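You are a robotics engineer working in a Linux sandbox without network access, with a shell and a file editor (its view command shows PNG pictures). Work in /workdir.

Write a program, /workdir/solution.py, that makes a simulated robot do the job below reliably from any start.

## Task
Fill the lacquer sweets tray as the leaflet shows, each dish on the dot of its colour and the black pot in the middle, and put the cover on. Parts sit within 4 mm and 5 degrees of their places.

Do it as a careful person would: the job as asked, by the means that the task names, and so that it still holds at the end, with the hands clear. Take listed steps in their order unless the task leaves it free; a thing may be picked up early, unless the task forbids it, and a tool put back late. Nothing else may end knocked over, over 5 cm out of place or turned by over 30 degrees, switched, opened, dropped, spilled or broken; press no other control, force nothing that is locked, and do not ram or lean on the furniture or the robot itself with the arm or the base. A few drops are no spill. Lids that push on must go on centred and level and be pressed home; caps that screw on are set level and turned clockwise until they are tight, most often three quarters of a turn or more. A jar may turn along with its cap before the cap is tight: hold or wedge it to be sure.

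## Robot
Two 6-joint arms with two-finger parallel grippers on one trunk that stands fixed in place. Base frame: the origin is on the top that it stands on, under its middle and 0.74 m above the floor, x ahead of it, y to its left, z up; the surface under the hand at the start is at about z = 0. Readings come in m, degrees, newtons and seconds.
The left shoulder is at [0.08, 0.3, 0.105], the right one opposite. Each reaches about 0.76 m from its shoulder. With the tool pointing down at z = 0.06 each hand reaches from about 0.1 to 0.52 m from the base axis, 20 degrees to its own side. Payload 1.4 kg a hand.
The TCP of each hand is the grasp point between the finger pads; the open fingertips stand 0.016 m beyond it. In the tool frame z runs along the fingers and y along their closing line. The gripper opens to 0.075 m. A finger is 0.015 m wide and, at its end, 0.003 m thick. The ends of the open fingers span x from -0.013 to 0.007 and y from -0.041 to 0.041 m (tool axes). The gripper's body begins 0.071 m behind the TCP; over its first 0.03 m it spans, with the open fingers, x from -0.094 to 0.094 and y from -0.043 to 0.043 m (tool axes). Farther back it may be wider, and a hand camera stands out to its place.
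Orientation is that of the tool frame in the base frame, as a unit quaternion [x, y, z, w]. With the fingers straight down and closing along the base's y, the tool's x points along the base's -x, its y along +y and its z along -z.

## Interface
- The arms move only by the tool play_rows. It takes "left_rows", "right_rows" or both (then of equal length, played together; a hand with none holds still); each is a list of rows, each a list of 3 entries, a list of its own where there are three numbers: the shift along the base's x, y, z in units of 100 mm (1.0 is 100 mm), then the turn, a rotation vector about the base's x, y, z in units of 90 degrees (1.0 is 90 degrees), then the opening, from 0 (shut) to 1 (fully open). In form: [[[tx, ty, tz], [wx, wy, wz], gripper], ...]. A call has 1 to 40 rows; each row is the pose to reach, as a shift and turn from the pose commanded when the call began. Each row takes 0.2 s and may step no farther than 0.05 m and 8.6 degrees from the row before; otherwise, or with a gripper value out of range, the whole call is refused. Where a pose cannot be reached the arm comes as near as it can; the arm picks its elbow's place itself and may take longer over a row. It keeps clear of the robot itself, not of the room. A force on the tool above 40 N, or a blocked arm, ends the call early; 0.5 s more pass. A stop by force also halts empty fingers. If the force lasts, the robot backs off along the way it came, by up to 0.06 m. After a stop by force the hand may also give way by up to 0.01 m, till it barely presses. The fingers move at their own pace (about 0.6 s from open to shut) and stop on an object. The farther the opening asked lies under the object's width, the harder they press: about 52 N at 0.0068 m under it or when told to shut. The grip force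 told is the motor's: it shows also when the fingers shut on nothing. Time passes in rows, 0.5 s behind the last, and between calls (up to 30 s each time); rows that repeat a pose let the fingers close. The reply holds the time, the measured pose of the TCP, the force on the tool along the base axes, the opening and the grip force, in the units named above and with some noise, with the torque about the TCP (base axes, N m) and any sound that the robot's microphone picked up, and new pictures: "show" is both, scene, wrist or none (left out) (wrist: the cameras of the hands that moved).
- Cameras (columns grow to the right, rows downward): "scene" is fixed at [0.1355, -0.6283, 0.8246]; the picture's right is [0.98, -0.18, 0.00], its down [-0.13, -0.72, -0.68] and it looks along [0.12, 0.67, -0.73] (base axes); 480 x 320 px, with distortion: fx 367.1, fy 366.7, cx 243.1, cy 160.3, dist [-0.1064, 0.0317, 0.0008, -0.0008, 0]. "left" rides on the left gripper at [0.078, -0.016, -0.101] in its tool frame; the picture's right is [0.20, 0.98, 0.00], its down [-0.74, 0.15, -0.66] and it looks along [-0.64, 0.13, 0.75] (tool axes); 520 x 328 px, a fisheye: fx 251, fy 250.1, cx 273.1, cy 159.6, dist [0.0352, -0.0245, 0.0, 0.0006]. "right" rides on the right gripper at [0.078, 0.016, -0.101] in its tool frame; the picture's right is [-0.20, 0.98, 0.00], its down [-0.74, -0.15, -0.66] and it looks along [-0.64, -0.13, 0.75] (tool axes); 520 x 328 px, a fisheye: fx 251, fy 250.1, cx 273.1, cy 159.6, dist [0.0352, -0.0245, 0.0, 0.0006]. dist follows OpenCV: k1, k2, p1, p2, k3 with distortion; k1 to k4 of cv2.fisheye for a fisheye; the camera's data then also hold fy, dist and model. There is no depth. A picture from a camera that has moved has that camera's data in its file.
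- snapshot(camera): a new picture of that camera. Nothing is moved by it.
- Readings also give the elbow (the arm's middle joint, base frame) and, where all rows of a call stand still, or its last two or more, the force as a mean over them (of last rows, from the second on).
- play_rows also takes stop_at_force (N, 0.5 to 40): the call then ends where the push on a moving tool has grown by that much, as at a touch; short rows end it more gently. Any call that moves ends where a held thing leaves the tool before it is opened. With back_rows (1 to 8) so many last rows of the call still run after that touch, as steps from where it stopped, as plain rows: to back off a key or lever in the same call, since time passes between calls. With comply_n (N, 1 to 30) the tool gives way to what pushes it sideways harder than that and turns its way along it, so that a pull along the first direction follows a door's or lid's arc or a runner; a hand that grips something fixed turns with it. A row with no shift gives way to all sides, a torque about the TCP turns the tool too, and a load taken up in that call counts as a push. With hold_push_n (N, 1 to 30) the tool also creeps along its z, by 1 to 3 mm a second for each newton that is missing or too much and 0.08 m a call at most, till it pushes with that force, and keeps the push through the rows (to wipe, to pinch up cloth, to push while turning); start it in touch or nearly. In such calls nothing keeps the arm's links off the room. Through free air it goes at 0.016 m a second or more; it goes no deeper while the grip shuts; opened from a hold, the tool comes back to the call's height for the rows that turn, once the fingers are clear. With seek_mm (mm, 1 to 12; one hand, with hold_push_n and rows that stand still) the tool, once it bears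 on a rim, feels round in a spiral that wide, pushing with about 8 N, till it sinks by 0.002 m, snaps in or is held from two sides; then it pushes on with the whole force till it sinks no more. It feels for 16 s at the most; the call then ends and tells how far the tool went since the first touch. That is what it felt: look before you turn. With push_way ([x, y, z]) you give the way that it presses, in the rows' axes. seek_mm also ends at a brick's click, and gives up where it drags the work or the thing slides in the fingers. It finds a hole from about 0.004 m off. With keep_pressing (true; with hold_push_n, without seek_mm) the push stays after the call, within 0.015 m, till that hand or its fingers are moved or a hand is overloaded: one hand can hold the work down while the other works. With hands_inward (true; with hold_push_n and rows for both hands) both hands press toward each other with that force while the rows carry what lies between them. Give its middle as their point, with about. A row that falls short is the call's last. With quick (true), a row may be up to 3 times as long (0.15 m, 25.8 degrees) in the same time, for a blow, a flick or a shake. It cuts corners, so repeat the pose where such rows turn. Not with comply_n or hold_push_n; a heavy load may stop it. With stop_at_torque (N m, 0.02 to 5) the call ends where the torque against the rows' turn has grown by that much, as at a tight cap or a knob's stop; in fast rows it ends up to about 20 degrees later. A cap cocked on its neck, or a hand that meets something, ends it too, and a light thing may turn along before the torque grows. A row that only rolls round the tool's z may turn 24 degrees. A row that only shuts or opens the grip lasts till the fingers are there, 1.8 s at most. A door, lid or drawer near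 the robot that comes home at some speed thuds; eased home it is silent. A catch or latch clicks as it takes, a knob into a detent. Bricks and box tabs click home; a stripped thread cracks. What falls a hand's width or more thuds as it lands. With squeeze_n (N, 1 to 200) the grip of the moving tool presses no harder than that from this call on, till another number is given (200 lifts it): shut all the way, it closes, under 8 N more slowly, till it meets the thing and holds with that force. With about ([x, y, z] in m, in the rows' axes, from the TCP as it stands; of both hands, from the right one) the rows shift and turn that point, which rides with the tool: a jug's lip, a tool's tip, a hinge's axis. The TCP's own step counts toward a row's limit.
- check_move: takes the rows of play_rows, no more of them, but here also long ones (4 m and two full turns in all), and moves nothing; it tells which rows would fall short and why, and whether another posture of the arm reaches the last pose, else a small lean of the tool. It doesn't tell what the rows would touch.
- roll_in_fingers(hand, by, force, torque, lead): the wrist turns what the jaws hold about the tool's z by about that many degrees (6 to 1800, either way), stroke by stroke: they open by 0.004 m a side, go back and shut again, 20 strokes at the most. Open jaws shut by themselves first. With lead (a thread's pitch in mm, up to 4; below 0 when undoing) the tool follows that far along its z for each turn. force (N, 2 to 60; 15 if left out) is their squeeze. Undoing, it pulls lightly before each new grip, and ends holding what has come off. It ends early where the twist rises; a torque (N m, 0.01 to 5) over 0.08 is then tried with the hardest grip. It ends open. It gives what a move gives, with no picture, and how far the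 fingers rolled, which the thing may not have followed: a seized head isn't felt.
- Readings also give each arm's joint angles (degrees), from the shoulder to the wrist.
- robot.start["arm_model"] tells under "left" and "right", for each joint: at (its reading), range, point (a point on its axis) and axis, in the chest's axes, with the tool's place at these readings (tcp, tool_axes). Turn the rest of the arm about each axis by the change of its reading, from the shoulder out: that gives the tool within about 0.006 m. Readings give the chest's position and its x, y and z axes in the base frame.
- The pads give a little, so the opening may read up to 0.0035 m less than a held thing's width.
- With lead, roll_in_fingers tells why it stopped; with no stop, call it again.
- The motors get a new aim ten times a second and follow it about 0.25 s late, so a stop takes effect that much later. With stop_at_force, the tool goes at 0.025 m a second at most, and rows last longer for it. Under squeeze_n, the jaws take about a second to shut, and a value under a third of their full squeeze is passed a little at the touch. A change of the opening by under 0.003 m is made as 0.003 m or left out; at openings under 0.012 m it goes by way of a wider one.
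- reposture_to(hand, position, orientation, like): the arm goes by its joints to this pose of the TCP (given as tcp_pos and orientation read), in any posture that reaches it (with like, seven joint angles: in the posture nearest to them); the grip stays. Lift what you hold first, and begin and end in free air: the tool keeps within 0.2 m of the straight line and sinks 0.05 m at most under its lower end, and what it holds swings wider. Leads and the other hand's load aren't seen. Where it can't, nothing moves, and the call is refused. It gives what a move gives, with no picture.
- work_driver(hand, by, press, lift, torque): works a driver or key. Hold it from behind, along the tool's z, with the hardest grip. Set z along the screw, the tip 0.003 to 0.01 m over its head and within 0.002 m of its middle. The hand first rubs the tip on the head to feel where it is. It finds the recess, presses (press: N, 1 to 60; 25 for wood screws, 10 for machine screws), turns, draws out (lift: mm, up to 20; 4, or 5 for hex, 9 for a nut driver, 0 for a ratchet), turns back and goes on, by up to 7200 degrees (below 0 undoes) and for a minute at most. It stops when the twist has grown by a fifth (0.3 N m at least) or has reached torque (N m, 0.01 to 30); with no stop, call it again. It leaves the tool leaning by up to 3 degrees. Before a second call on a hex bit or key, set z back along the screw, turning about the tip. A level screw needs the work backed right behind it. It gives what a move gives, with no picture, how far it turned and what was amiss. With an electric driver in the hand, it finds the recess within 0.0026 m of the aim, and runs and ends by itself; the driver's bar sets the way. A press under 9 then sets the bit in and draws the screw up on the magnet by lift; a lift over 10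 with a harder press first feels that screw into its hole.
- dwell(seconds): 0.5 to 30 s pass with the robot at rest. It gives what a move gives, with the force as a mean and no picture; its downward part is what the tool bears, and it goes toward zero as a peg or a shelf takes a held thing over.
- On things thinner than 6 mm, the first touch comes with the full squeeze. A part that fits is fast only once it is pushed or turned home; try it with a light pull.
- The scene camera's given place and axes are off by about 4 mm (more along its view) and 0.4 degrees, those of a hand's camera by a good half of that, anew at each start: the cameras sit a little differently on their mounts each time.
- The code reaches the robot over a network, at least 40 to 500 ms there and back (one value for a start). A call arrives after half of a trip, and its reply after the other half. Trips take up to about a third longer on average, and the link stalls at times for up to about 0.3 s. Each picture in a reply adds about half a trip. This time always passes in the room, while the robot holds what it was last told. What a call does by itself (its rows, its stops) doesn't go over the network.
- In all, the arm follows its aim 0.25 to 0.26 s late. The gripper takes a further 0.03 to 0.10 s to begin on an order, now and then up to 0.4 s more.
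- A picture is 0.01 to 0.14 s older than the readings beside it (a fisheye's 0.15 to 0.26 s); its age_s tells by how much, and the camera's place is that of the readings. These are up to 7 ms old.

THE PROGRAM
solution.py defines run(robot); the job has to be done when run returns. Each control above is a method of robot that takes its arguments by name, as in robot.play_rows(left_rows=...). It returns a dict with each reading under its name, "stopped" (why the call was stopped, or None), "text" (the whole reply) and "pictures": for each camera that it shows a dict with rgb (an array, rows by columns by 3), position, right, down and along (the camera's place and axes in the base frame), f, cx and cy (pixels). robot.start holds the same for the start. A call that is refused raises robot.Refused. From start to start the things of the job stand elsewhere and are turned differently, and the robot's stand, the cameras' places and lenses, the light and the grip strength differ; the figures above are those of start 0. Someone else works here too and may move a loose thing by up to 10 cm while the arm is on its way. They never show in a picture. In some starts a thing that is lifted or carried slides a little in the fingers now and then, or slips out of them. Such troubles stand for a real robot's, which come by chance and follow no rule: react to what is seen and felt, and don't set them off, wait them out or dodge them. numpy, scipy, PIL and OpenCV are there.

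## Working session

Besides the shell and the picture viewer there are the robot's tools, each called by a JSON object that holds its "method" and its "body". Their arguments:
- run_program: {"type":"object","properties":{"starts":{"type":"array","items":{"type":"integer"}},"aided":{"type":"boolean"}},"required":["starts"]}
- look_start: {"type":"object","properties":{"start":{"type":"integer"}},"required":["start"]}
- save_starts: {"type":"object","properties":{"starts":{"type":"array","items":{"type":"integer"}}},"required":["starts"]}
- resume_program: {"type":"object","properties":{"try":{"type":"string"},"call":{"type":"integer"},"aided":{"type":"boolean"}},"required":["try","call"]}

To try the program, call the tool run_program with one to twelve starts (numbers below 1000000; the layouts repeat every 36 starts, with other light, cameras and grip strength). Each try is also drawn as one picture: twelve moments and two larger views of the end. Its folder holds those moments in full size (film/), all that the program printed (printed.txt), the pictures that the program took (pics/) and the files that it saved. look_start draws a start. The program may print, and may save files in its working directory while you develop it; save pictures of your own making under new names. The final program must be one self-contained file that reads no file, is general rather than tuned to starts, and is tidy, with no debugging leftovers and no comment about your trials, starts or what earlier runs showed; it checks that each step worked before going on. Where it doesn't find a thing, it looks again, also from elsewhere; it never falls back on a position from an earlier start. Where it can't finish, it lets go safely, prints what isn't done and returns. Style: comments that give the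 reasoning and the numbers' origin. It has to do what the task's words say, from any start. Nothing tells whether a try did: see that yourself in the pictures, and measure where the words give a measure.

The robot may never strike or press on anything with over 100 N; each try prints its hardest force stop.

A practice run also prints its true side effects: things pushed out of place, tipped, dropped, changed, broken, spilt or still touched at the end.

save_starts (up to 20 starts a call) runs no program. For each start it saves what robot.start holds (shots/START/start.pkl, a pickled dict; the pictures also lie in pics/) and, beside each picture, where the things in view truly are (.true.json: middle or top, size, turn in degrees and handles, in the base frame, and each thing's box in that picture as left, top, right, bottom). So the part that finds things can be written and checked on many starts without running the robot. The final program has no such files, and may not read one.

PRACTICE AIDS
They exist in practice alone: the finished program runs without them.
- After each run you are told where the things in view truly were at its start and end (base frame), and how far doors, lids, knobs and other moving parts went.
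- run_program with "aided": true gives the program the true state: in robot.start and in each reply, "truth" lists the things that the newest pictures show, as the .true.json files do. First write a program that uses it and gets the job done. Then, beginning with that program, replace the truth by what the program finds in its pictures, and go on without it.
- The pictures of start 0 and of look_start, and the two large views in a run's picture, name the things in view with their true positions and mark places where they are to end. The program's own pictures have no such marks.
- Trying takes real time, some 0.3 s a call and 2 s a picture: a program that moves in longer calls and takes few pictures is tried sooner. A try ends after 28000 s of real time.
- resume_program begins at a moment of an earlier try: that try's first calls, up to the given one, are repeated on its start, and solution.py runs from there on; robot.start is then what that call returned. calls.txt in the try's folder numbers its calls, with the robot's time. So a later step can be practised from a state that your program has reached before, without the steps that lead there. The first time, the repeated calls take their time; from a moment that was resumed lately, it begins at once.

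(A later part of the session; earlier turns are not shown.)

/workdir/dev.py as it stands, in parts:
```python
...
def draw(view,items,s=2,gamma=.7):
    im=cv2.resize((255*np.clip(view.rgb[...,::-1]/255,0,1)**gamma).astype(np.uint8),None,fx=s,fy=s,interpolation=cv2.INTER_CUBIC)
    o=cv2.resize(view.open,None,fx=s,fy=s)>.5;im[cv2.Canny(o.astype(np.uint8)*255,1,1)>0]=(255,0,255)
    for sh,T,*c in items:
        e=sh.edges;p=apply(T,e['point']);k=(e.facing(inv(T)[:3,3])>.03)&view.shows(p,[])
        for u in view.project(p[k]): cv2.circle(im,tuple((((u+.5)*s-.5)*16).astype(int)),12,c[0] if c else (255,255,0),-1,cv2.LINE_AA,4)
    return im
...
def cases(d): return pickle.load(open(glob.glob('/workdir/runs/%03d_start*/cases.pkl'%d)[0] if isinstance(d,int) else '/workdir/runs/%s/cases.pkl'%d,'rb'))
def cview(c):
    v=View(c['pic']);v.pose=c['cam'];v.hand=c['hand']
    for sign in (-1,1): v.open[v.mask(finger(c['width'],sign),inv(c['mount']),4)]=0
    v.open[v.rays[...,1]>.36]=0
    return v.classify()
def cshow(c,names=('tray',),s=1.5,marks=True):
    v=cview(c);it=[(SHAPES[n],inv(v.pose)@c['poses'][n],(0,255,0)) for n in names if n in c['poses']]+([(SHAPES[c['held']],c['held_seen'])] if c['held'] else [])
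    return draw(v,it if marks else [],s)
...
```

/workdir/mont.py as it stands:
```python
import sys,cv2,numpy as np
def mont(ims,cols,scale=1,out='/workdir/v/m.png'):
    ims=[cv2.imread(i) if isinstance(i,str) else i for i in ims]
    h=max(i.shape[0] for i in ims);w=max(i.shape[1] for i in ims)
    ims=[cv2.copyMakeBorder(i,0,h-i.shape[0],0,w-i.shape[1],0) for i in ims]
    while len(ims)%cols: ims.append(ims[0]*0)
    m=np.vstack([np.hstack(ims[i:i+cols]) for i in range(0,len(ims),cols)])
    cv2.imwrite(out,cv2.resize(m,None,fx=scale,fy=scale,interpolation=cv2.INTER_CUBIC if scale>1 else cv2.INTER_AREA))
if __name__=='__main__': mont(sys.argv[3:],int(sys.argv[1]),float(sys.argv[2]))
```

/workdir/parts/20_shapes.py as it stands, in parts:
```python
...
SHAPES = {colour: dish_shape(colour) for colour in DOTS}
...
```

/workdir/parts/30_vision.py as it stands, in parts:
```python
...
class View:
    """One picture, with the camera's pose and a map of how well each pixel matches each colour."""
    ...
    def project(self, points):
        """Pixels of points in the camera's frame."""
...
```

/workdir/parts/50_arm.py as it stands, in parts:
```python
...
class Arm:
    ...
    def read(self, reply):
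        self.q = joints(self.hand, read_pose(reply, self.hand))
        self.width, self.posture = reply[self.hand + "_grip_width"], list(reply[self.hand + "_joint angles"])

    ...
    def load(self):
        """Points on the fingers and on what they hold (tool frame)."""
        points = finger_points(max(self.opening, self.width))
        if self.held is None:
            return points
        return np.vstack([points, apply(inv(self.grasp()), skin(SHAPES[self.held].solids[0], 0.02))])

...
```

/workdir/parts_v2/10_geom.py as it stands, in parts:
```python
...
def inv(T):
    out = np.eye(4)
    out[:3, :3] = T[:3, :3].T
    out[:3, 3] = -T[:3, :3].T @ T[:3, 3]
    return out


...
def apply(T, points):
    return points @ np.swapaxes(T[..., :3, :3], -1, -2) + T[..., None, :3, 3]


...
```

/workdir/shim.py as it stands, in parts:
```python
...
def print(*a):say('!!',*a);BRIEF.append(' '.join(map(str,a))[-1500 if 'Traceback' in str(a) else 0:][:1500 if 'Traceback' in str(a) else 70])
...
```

View /workdir/v/m.png

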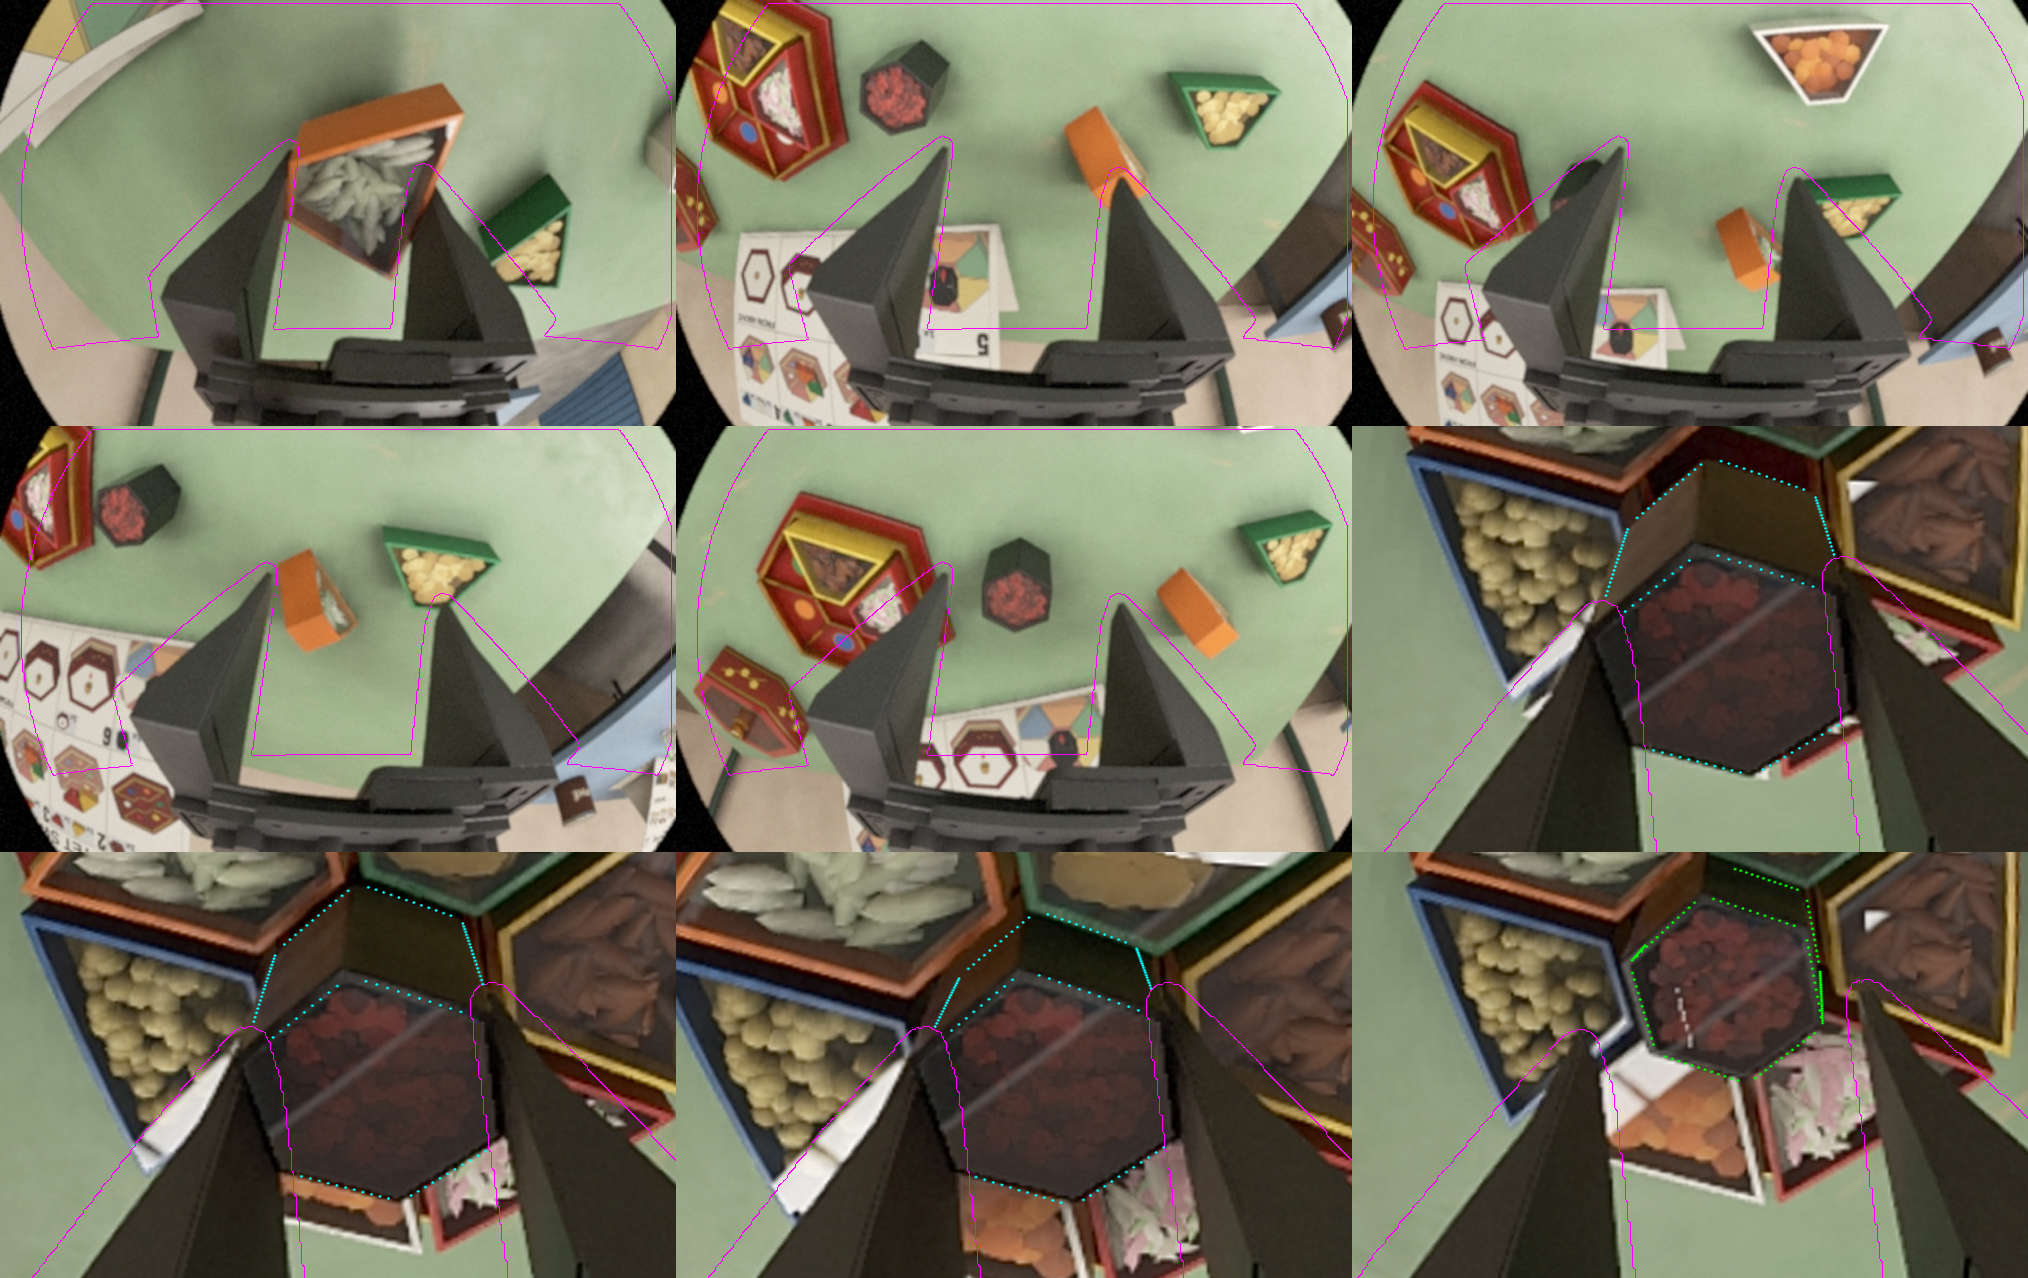

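```bash
cd /workdir && grep -e '==' -e '!!' -e 'track red' -e 'detect red' -e 'track pot' -e 'detect pot' -e survey runs/017_start16/diag.txt | cut -c1-150 | head -70; echo; grep -e '==' -e '!!' -e survey runs/017_start17/diag.txt | cut -c1-150 | tail -32; grep -A8 'pick pot' runs/017_start24/diag.txt | cut -c1-330 | head -8
```

```text
 33    45 survey red[460.0 282.8] yellow[151.6 -137.9] green[394.9 413.2] orange[156.7  51.2] blue[169.7 -307.5] white[282.1 228.4] pot[152.1 317.1] c
 35    77 == pick yellow left tilt 0 lean 0 open 75 at [151.6 -137.9   0.0] q [-79.6  54.2  46.0  79.8   0.0  16.2]
 45    97 == set down yellow
 54   111 == pick yellow left tilt 0 lean 0 open 75 at [194.8 -124.7   0.0] q [-77.4  38.8  73.1  68.1   0.0 102.7]
 63   130 == insert yellow
 86   160 == pick red left tilt 10 lean 0 open 75 at [458.9 283.0   0.0] q [ -0.8  30.2  85.5  67.4  -9.5 -107.7]
 88   165    track red NONE 
 88   165    detect red False NONE 
 88   165 !! red: the red is no longer there
 90   170    detect red False sup 0.74 amt 117 match 0.81 [ -0.6  -0.4 106.0][459.8 282.0  -3.3]
 91   170 == pick red left tilt 10 lean 0 open 75 at [457.8 281.7   0.0] q [ -1.0  30.0  85.8  67.2  -9.6 -107.4]
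 93   176    track red NONE 
 93   176    detect red False NONE 
 93   176 !! red: the red is no longer there
 95   181    detect red False sup 0.79 amt 126 match 0.81 [ -0.8  -0.5 105.7][460.5 282.0  -3.2]
 96   181 == pick red left tilt 10 lean 0 open 75 at [458.4 281.7   0.0] q [ -1.0  30.1  85.6  67.2  -9.6 -107.2]
 98   186    track red NONE 
 98   186    detect red False NONE 
 98   186 !! red: the red is no longer there
100   192    detect red False sup 0.76 amt 121 match 0.84 [ -0.5  -0.3 106.1][460.2 281.8  -2.8]
101   192 == pick red left tilt 10 lean 0 open 75 at [458.6 281.5   0.0] q [ -1.1  30.1  85.6  67.3  -9.5 -107.6]
103   197    track red NONE 
103   197    detect red False NONE 
103   197 !! red: the red is no longer there
105   202    detect red False sup 0.75 amt 120 match 0.80 [ -1.0  -0.4 105.7][460.2 281.7  -2.3]
106   202 == pick red left tilt 10 lean 0 open 75 at [458.4 281.6   0.0] q [ -1.0  30.1  85.6  67.3  -9.6 -107.2]
108   208    track red NONE 
108   208    detect red False sup 0.44 amt  72 match 0.59 [  1.0  -1.5 106.1][457.7 283.7  -2.8]
110   212    track red NONE 
110   212    detect red False sup 0.52 amt  49 match 0.55 [ -0.1  -1.1 105.8][501.5 329.5  -1.4]
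110   212 !! red: the red has moved
111   212 == pick red left tilt 10 lean 0 open 75 at [501.9 328.6   0.0] q [  5.2  40.6  68.6  72.7  -9.8 -101.0]
113   216    track red NONE 
113   216    detect red False NONE 
113   216 !! red: the red is no longer there
115   221    detect red False sup 0.75 amt 124 match 0.82 [ -0.9  -0.7 105.6][501.3 326.4  -0.8]
116   221 == pick red left tilt 10 lean 0 open 75 at [500.2 326.2   0.0] q [  4.9  40.1  69.4  72.3  -9.8 -101.0]
118   226    track red NONE 
118   226    detect red False NONE 
118   226 !! red: the red is no longer there
120   231    detect red False sup 0.84 amt 140 match 0.83 [ -0.7  -0.6 105.6][501.4 326.5  -0.9]
121   231 == pick red left tilt 10 lean 0 open 75 at [500.4 326.2   0.0] q [  4.9  40.2  69.3  72.4  -9.8 -101.0]
123   237    track red NONE 
123   237    detect red False NONE 
123   237 !! red: the red is no longer there
125   242    detect red False sup 0.81 amt 134 match 0.81 [ -0.5  -0.5 105.8][501.1 326.6  -0.7]
126   242 == pick red left tilt 10 lean 0 open 75 at [500.3 326.4   0.0] q [  4.9  40.2  69.4  72.4  -9.8 -101.0]
128   247    track red NONE 
128   247    detect red False NONE 
128   247 !! red: the red is no longer there
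130   252    detect red False sup 0.80 amt 132 match 0.84 [ -1.4  -1.0 105.6][501.3 326.3  -0.8]
131   252 == pick red left tilt 10 lean 0 open 75 at [499.9 326.1   0.0] q [  4.9  40.1  69.5  72.3  -9.8 -101.1]
133   257    track red NONE 
133   257    detect red False NONE 
133   257 !! red: the red is no longer there
135   262    detect red False sup 0.86 amt 142 match 0.83 [ -0.6  -0.4 105.5][500.7 326.1  -0.9]
136   262 == pick red left tilt 10 lean 0 open 75 at [499.9 326.0   0.0] q [  4.9  40.1  69.6  72.3  -9.8 -100.9]
138   267    track red sup 0.46 amt  75 match 0.59 [ -1.1  -1.7   0.0][  3.0   0.4  -1.7]
140   270    track red sup 0.53 amt  88 match 0.70 [  0.2  -1.0  -0.2][  1.5   0.0  -0.7]
145   279 == insert red
169   312    track red sup 0.89 amt 131 match 0.53 [ -1.5  -1.2  -0.6][  0.3  -0.2  -1.2]
170   312 == pick orange left tilt 0 lean 0 open 75 at [156.5  53.9   0.0] q [-68.6  10.6 113.9  55.5  -0.0  -0.2]
179   327 == insert orange
193   344 == pick green left tilt 0 lean 0 open 75 at [395.1 412.9   0.0] q [ 24.8  22.8  97.8  59.4  -0.0 -72.3]
203   364 == insert green
220   386 == pick white left tilt 15 lean 0 open 75 at [282.2 229.1   0.0] q [  0.1   3.9 125.8  56.9  13.5 -63.6]
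230   402 == insert white
254   442 == pick blue right tilt 30 lean 0 open 75 at [170.1 -307.7   0.0] q [ -9.7   6.5 132.8  70.5  -2.9   5.0]
264   457 == set down blue
272   470 == pick blue right tilt 0 lean 0 open 75 at [240.5 -422.7   0.0] q [-38.2   0.2 125.4  54.4   0.0  22.2]

209   380 == pick orange right tilt 20 lean 0 open 75 at [167.9 -50.9   0.0] q [ 62.9   1.0 123.1  51.3 -19.5 -76.4]
219   399 == insert orange
246   438 == pick green left tilt 20 lean 0 open 75 at [308.8 364.7   0.0] q [ 15.0  -9.2 133.4  35.8   2.1   5.9]
255   451 == set down green
263   462 == pick green left tilt 30 lean 0 open 75 at [293.2 349.9   0.0] q [ 21.9 -13.7 137.8  40.7  26.2  58.4]
273   476 == insert green
289   496 == pick white left tilt 0 lean 5 open 75 at [206.8 172.0   0.0] q [-53.7 -13.4 137.5  60.6  -1.8 110.8]
293   507 !! white: the white has moved
294   507 == pick white left tilt 5 lean 0 open 75 at [143.2 111.3   0.0] q [-73.3 -11.5 134.9  56.6   5.0  89.7]
304   523 == insert white
321   552 == pick blue right tilt 0 lean 0 open 75 at [203.6 -416.0   0.0] q [-33.6  -7.6 132.6  55.0  -0.0 -25.3]
331   566 == set down blue
341   586 == pick blue left tilt 15 lean 0 open 75 at [242.8 -176.1   0.0] q [-68.9  55.4  42.7  67.2   2.9  11.0]
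351   605 == insert blue
373   631 == pick pot left tilt 10 lean 0 open 70 at [532.5 285.0   0.0] q [ -9.9  44.8  60.3  73.7  -9.9  97.2]
382   646 == set down pot
390   660 == pick pot left tilt 10 lean 0 open 70 at [442.3 276.4   0.0] q [  6.5  23.5  94.2  61.4  10.0 -95.2]
400   675 == insert pot
424   704 !! pot: the place cannot be reached with this grip
425   706 == set down pot
433   718 == pick pot left tilt 10 lean 0 open 70 at [224.8 107.6   0.0] q [-51.3  15.6 105.2  69.1  -1.2   7.0]
443   736 == set down pot
451   746 == pick pot left tilt 10 lean 0 open 70 at [219.6 100.3   0.0] q [-66.0   2.0 120.9  59.7  -9.7  75.2]
460   762 == set down pot
468   772 == pick pot left tilt 10 lean 0 open 70 at [219.8 102.0   0.0] q [-61.0  11.2 110.6  65.8  -6.5  40.2]
478   787 == set down pot
486   796 == pick pot left tilt 15 lean 0 open 70 at [219.4 104.0   0.0] q [-51.6  -4.0 122.8  56.3 -14.2 -70.8]
495   812 == insert pot
514   840 == pick cover right tilt 15 lean 0 open 50 at [446.6 -340.8   0.0] q [-17.2  19.0  94.6  62.2 -14.4 106.4]
526   857 == insert cover
543   894 !! The tray is filled and covered.
543   894 !! cpu 106 real 1573
248   380 == pick pot right tilt 10 lean 0 open 70 at [553.5 -134.7   0.0] q [ 11.4  58.9  34.6  83.7  -9.6 106.4]
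250   384    track pot sup 0.58 amt  49 match 0.46 [  0.8   3.1  -0.6][  2.6   5.8  -0.8]
255   390    track pot sup 0.69 amt  44 match 0.55 [  2.3   3.2   3.9][  1.0  -3.7  -9.2]
260   397    play right {'stop_at_force': 15} stopped: stopped in row 8 (right hand): the force on the tool changed by as much as was asked; the commanded pose now lies on the row's line, as far along as the tool got width 69.3 F [  8.4  -0.1   6.4] [ -4.3   4.6  -0.2][ 14.7  14.7 -20.4]
260   397 !! pot: the fingers met something on the way down
261   397 == pick pot right tilt 20 lean 0 open 70 at [553.1 -135.4   0.0] q [ 18.2  51.5  45.7  62.9  -2.4  -6.6]
264   403    track pot sup 1.00 amt  95 match 0.88 [  1.5   0.9   0.6][ -8.5  -2.0   8.7]
266   406    track pot sup 0.98 amt 106 match 0.97 [ -1.5  -1.3  -0.0][ -0.6  -9.2  -4.6]
```

```bash
cd /workdir && python3 cases.py runs/017_start24 && cat > t33.py <<'EOF'
exec(open('dev.py').read())
C=cases('017_start16');ims=[]
for i in (88,108,113,138):
    c=C[i];v=cview(c);T=C[max(j for j in C if j<i)]['poses']['red']
    ims.append(draw(v,[(SHAPES['red'],inv(v.pose)@T)],2)[:430,180:860])
    if i==88:ims.append(cv2.cvtColor(cv2.resize((v.maps[0]*255).astype(np.uint8),None,fx=2,fy=2),cv2.COLOR_GRAY2BGR)[:430,180:860])
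C=cases('017_start24');ims+=[cshow(C[i],('pot',),2)[:430,180:860] for i in (250,255,264,266)]
mont(ims,3)
EOF
python3 t33.py; grep -e 'pick pot' -A6 runs/017_start16/diag.txt | cut -c1-150 | head -30;  sed -n '/ 382 /,/ 495 /p;' runs/017_start17/diag.txt | head -1; awk '$1>=373 && $1<=444' runs/017_start17/diag.txt | grep -v -e glance | cut -c1-150
```

```text
runs/017_start24 92 318 320
301   517 == pick pot left tilt 35 lean 5 open 70 at [151.6 318.2   0.0] q [ 10.0   5.2 132.8  77.2  -1.4  -5.1]
303   520    track pot sup 0.53 amt  40 match 0.85 [  0.3  -0.3   0.0][  0.2   0.7   1.5]
305   523    track pot sup 0.89 amt  49 match 0.89 [  1.0  -0.7  -0.2][  1.0  -3.2  -5.9]
308   528    play left {'stop_at_force': 15} stopped: None width 69.5 F [  2.6   2.3  -0.3] [ -0.1   0.0   0.3][  0.5   0.4   0.3]
308   528    settled [ -0.1   0.0   0.3][  0.5   0.4   0.3] F [  2.6   2.3  -0.3]
309   531    play left {'squeeze_n': 30} stopped: None width 49.9 F [ -2.4  -0.1   0.8] 
311   532    in hand FRESH sup 0.79 amt  52 [  0.7   0.3   0.1][ -4.3   1.7   1.1]
--
345   586 == pick pot right tilt 5 lean 0 open 70 at [386.3  18.1  33.0] q [ 38.3  12.4 107.3  26.2 -12.8  -2.4]
347   592    track pot sup 0.58 amt  44 match 0.20 [ -2.9  -3.1  -8.5][ -0.2   0.9  -5.5]
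349   594    track pot NONE 
349   594    detect pot False NONE 
349   594    detect pot True NONE 
349   594 !! pot: the pot is no longer there
351   597    detect pot False NONE 
--
353   604 == pick pot left tilt 0 lean 0 open 70 at [394.9  -7.8   8.4] q [-54.3  29.3  86.2  55.8 -14.1  99.4]
355   612    track pot NONE 
355   612    detect pot False NONE 
355   612    detect pot True NONE 
355   612 !! pot: the pot is no longer there
357   617    detect pot False NONE 
357   617    detect pot True sup 0.62 amt  64 match 0.50 [ 45.7  10.5 -78.3][386.1  19.7  31.7]
359   624 == pick pot right tilt 10 lean 0 open 70 at [386.1  19.7  31.7] q [ 35.7   4.1 126.9  -1.5 -16.4   7.6]
361   629    track pot sup 0.57 amt  49 match 0.26 [ -3.7  -4.2  -0.9][  1.7   0.9   0.1]
363   631    track pot sup 0.73 amt  62 match 0.22 [  0.9   0.3  -0.8][ -0.3   1.0  -1.2]
366   636    play right {'stop_at_force': 15} stopped: None width 69.5 F [ -3.6  -3.2  -0.7] [ -0.0  -0.2   0.1][ -1.6   0.8   0.8]
367   637    settled [  0.1  -0.1   0.2][ -0.7   0.1   0.5] F [  1.9  -0.7   2.0]
368   640    play right {'squeeze_n': 30} stopped: None width 49.5 F [  0.5   0.4   0.7] 
370   641    in hand FRESH sup 0.46 amt  49 [  1.1  -3.1   0.2][  0.6   1.2   1.0]
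373   631 == pick pot left tilt 10 lean 0 open 70 at [532.5 285.0   0.0] q [ -9.9  44.8  60.3  73.7  -9.9  97.2]
375   636    track pot sup 0.79 amt  64 match 0.88 [ -0.4  -0.0   2.6][  2.6  -3.7   0.1]
377   637    track pot sup 0.66 amt  63 match 0.82 [  0.0   1.6   1.7][  2.0   0.1  -0.8]
379   641    play left {'stop_at_force': 15} stopped: None width 69.6 F [  3.9   0.1   2.0] [ -0.0  -0.3   0.3][  0.9  -0.8   0.1]
379   641    settled [ -0.0  -0.3   0.3][  0.9  -0.8   0.1] F [  3.9   0.1   2.0]
380   644    play left {'squeeze_n': 30} stopped: None width 49.6 F [ -2.1   0.7  -0.4] 
382   646    in hand FRESH sup 0.50 amt  51 [  1.6   4.4  -0.7][ -8.5   1.5   3.2]
382   646 == set down pot
384   652    in hand sup 0.61 amt  62 [  0.1  -0.1   0.0][ -0.2  -0.0  -0.1]
386   656    play left {'stop_at_force': 15} stopped: None width 49.6 F [  1.0  -0.7   0.4] [ -0.3  -0.6   0.2][ -0.4   0.5  -1.6]
389   660    track pot sup 0.72 amt  72 match 0.88 [  0.5   0.3   2.3][ -2.5   2.9  -1.5]
390   660 == pick pot left tilt 10 lean 0 open 70 at [442.3 276.4   0.0] q [  6.5  23.5  94.2  61.4  10.0 -95.2]
392   664    track pot sup 0.75 amt  65 match 0.91 [ -2.1   1.7   1.0][  2.7   0.1  -9.2]
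394   666    track pot sup 0.78 amt  64 match 0.85 [ -0.3   0.0   0.2][ -0.6  -1.3  -0.1]
396   669    play left {'stop_at_force': 15} stopped: None width 69.6 F [  0.4  -0.6   2.1] [ -0.4  -0.5   0.2][ -1.2   0.7  -1.6]
397   670    settled [ -0.2  -0.3   0.1][ -1.0  -0.0   0.2] F [ -1.7  -0.8   1.3]
398   673    play left {'squeeze_n': 30} stopped: None width 49.6 F [ -2.1  -0.8   0.1] 
400   675    in hand FRESH sup 0.57 amt  50 [  1.7  -0.6  -0.3][  2.0   1.6  -0.7]
400   675 == insert pot
402   678    in hand sup 0.59 amt  42 [  0.1  -7.4   0.1][ -4.4  -0.0   6.0]
402   678    track tray sup 0.50 amt 111 match 0.46 [ -0.7  -0.9   0.3][ -2.0  -1.3   1.2]
402   678    held vs seat [ -3.3  -6.8  -0.4][ 13.0  -2.6  64.9] TRUE [  2.2  -0.3  71.5] yaw -1 tilt 2
406   684    settled [ -0.5   0.0   0.1][ -1.1   0.6   2.4] F [  7.5  -4.0   1.0]
407   684    in hand sup 0.62 amt  44 [  0.0   0.0   0.1][ -0.1   0.1   0.0]
407   684    track tray sup 0.58 amt 153 match 0.50 [ -0.4  -0.6  -0.1][  0.6  -0.8   0.7]
407   684    held vs seat [  0.6   0.3  -0.2][ -0.1   1.3  41.7] TRUE [ -6.6   0.9  45.5] yaw -1 tilt 8
411   689    settled [ -0.2   0.7   0.3][  2.6   1.9  -1.9] F [ -6.3   5.0   8.0]
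412   689    in hand sup 0.71 amt  44 [ -0.1  -5.1   0.1][  1.5   0.1   1.3]
412   689    track tray sup 0.51 amt 129 match 0.49 [ -0.0  -1.3  -0.3][ -0.8  -0.0  -2.6]
412   689    held vs seat [  0.1  -4.1  -0.3][  2.4   1.4  26.0] TRUE [ -7.9   1.5  30.5] yaw -1 tilt 9
416   694    settled [ -0.7   1.3  -0.2][  3.0   2.6  -2.7] F [ -1.9  12.5  20.0]
417   696    play left {'stop_at_force': 15} stopped: None width 49.8 F [  3.4  13.4  27.5] [ -0.9   2.8  -0.4][  6.9   4.3  -8.4]
418   696    in hand sup 0.46 amt  41 [ -0.1  11.0   0.0][ -3.9   0.1  -8.5]
418   696    track tray sup 0.52 amt 130 match 0.54 [  0.8  -1.0  -0.9][ -3.0   3.6  -8.8]
418   696    held vs seat [  0.1  14.1   1.1][ -7.8   1.2  22.8] TRUE [ -5.7   1.2  24.5] yaw 0 tilt 18
422   702    settled [ -0.6   1.7  -0.1][  6.4   1.8  -4.1] F [ -1.1  11.9  26.4]
423   704    play left {'stop_at_force': 15} stopped: None width 49.6 F [ -2.0   7.2  29.4] [  0.7   6.5   0.9][ 21.4  -2.6 -10.4]
424   704    in hand sup 0.31 amt  29 [ -0.0   3.8  -0.1][  7.7  -0.1 -13.1]
424   704    track tray sup 0.54 amt 121 match 0.44 [  0.2  -1.5   0.4][  1.5   0.7  -4.1]
424   704    held vs seat [ -0.9  10.5  -0.9][-32.9  -3.9  28.7] TRUE [-24.3  -3.1  36.5] yaw -2 tilt 0
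424   704 !! pot: the place cannot be reached with this grip
425   706 == set down pot
427   710    in hand sup 0.35 amt  33 [ -0.1   0.0  -0.0][ -0.1   0.0  -0.3]
429   714    play left {'stop_at_force': 15} stopped: None width 49.6 F [  1.5  -0.5   5.7] [ -0.3   0.5   0.4][  0.2   1.4  -2.9]
432   718    track pot sup 0.73 amt  72 match 0.85 [ -3.3   2.0   2.8][  4.6   6.0  -3.6]
433   718 == pick pot left tilt 10 lean 0 open 70 at [224.8 107.6   0.0] q [-51.3  15.6 105.2  69.1  -1.2   7.0]
435   724    track pot sup 0.64 amt  48 match 0.84 [ -0.2   0.1  -0.4][ -4.0   0.6   2.9]
437   727    track pot sup 0.60 amt  58 match 0.76 [  2.6   1.4   1.1][ -1.0  -1.9  -2.1]
440   731    play left {'stop_at_force': 15} stopped: None width 69.6 F [  0.8  -0.6   0.4] [ -0.2   0.4   0.2][  0.9  -0.0   0.3]
440   731    settled [ -0.2   0.4   0.2][  0.9  -0.0   0.3] F [  0.8  -0.6   0.4]
441   734    play left {'squeeze_n': 30} stopped: None width 49.6 F [ -0.2   0.2   0.0] 
443   736    in hand FRESH sup 0.54 amt  54 [  1.6   4.1  -0.3][ -4.6   1.6   0.3]
443   736 == set down pot
```

View /workdir/v/m.png

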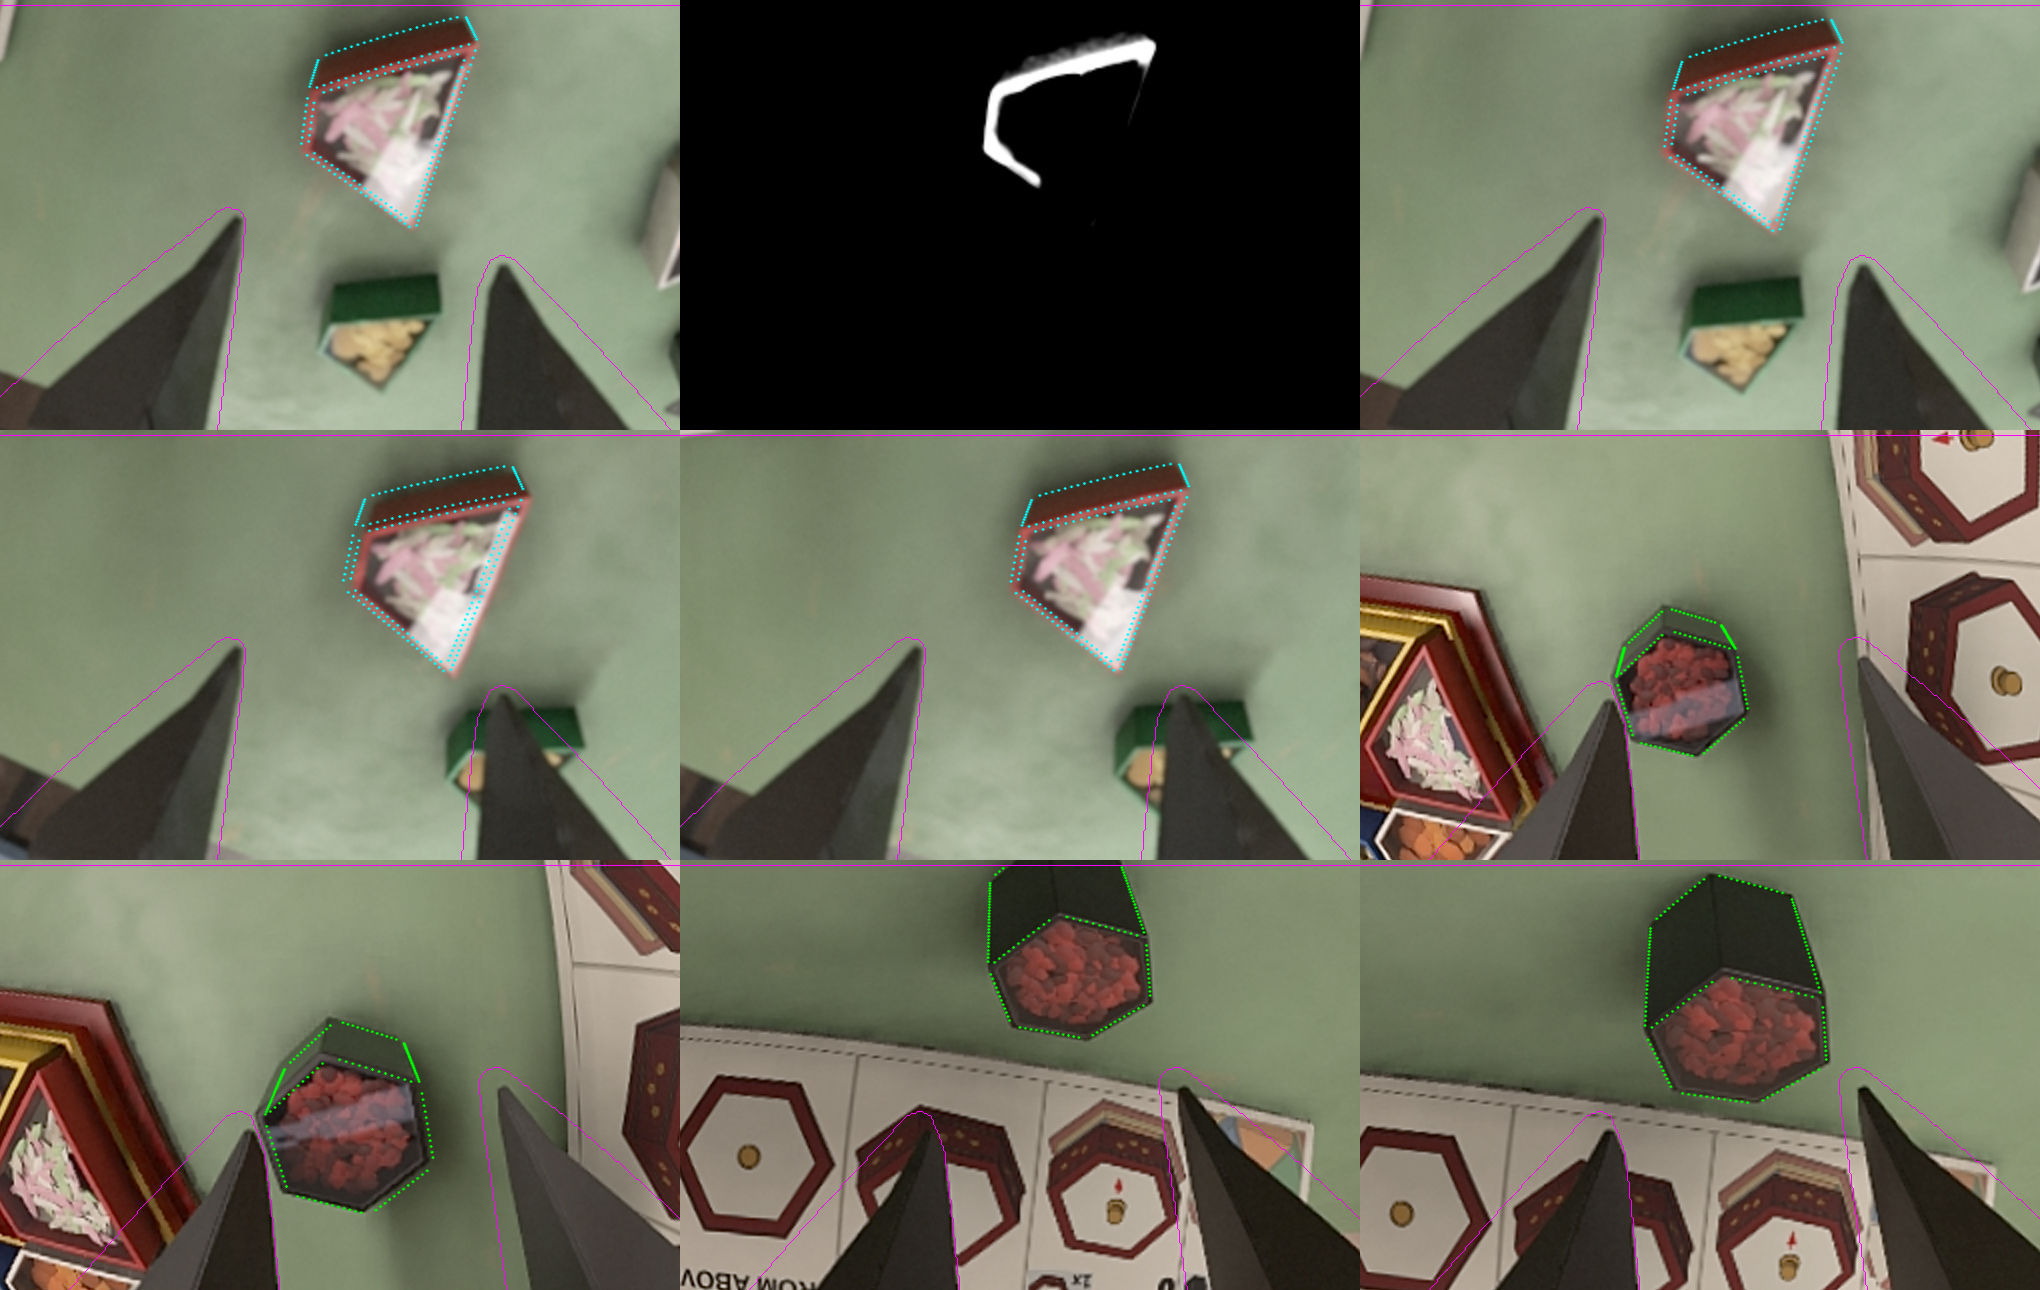

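```bash
cd /workdir && (ls -d runs/016_start* runs/017_start* | grep -v -e 017_start14 -e 017_start6$ -e 017_start16 -e 017_start17 -e 017_start24 -e 017_start0 | xargs -P2 -n1 python3 cases.py) 2>&1 | tail -20; df -h . | tail -1
```

```text
runs/016_start0 77 307 311
runs/016_start2 93 312 315
runs/016_start21 79 260 262
runs/016_start27 93 294 296
runs/016_start3 90 291 293
runs/016_start8 105 377 379
runs/017_start1 93 297 299
runs/017_start19 89 305 307
runs/017_start34 96 327 329
runs/017_start26 97 323 325
runs/017_start35 83 286 288
runs/017_start5 88 289 291
/dev/vda        252G  4.1G   78G   6% /
```

```bash
cd /workdir && cat > mkbench.py <<'EOF'
# compact list of cases for benchmarks: bench.pkl = [(run, call, case)]
import glob,pickle,sys
out=[]
for f in sorted(glob.glob('runs/01[6-9]*/cases.pkl')+glob.glob('runs/02*/cases.pkl')):
    C=pickle.load(open(f,'rb'));prev=None
    for i,c in C.items():
        c['before']=None if prev is None else {k:prev[k] for k in('poses','held','held_seen','seated','flat')};prev=c
        out.append((f.split('/')[1],i,c))
pickle.dump(out,open('bench.pkl','wb'));print(len(out))
EOF
python3 mkbench.py; cat > t34.py <<'EOF'
exec(open('dev.py').read())
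B=pickle.load(open('bench.pkl','rb'));ims=[];seen={}
for d,i,c in B:
    if c['held']=='pot' and seen.get(d,0)<4 and d[-2:] in('t2','t3','t8','21','27','16','17','19','34'):
        seen[d]=seen.get(d,0)+1
        v=View(c['pic']);u=v.project(apply(c['held_seen'],np.array([[0,0,.04]])))[0]*2
        im=draw(v,[],2,.6);x,y=int(u[0]),int(u[1]);im=im[y-130:y+130,x-130:x+130].copy();cv2.putText(im,d[9:]+' %d'%i,(3,15),0,.5,(255,255,0));ims.append(im)
mont(ims,8)
EOF
python3 t34.py
```

```text
1585
```

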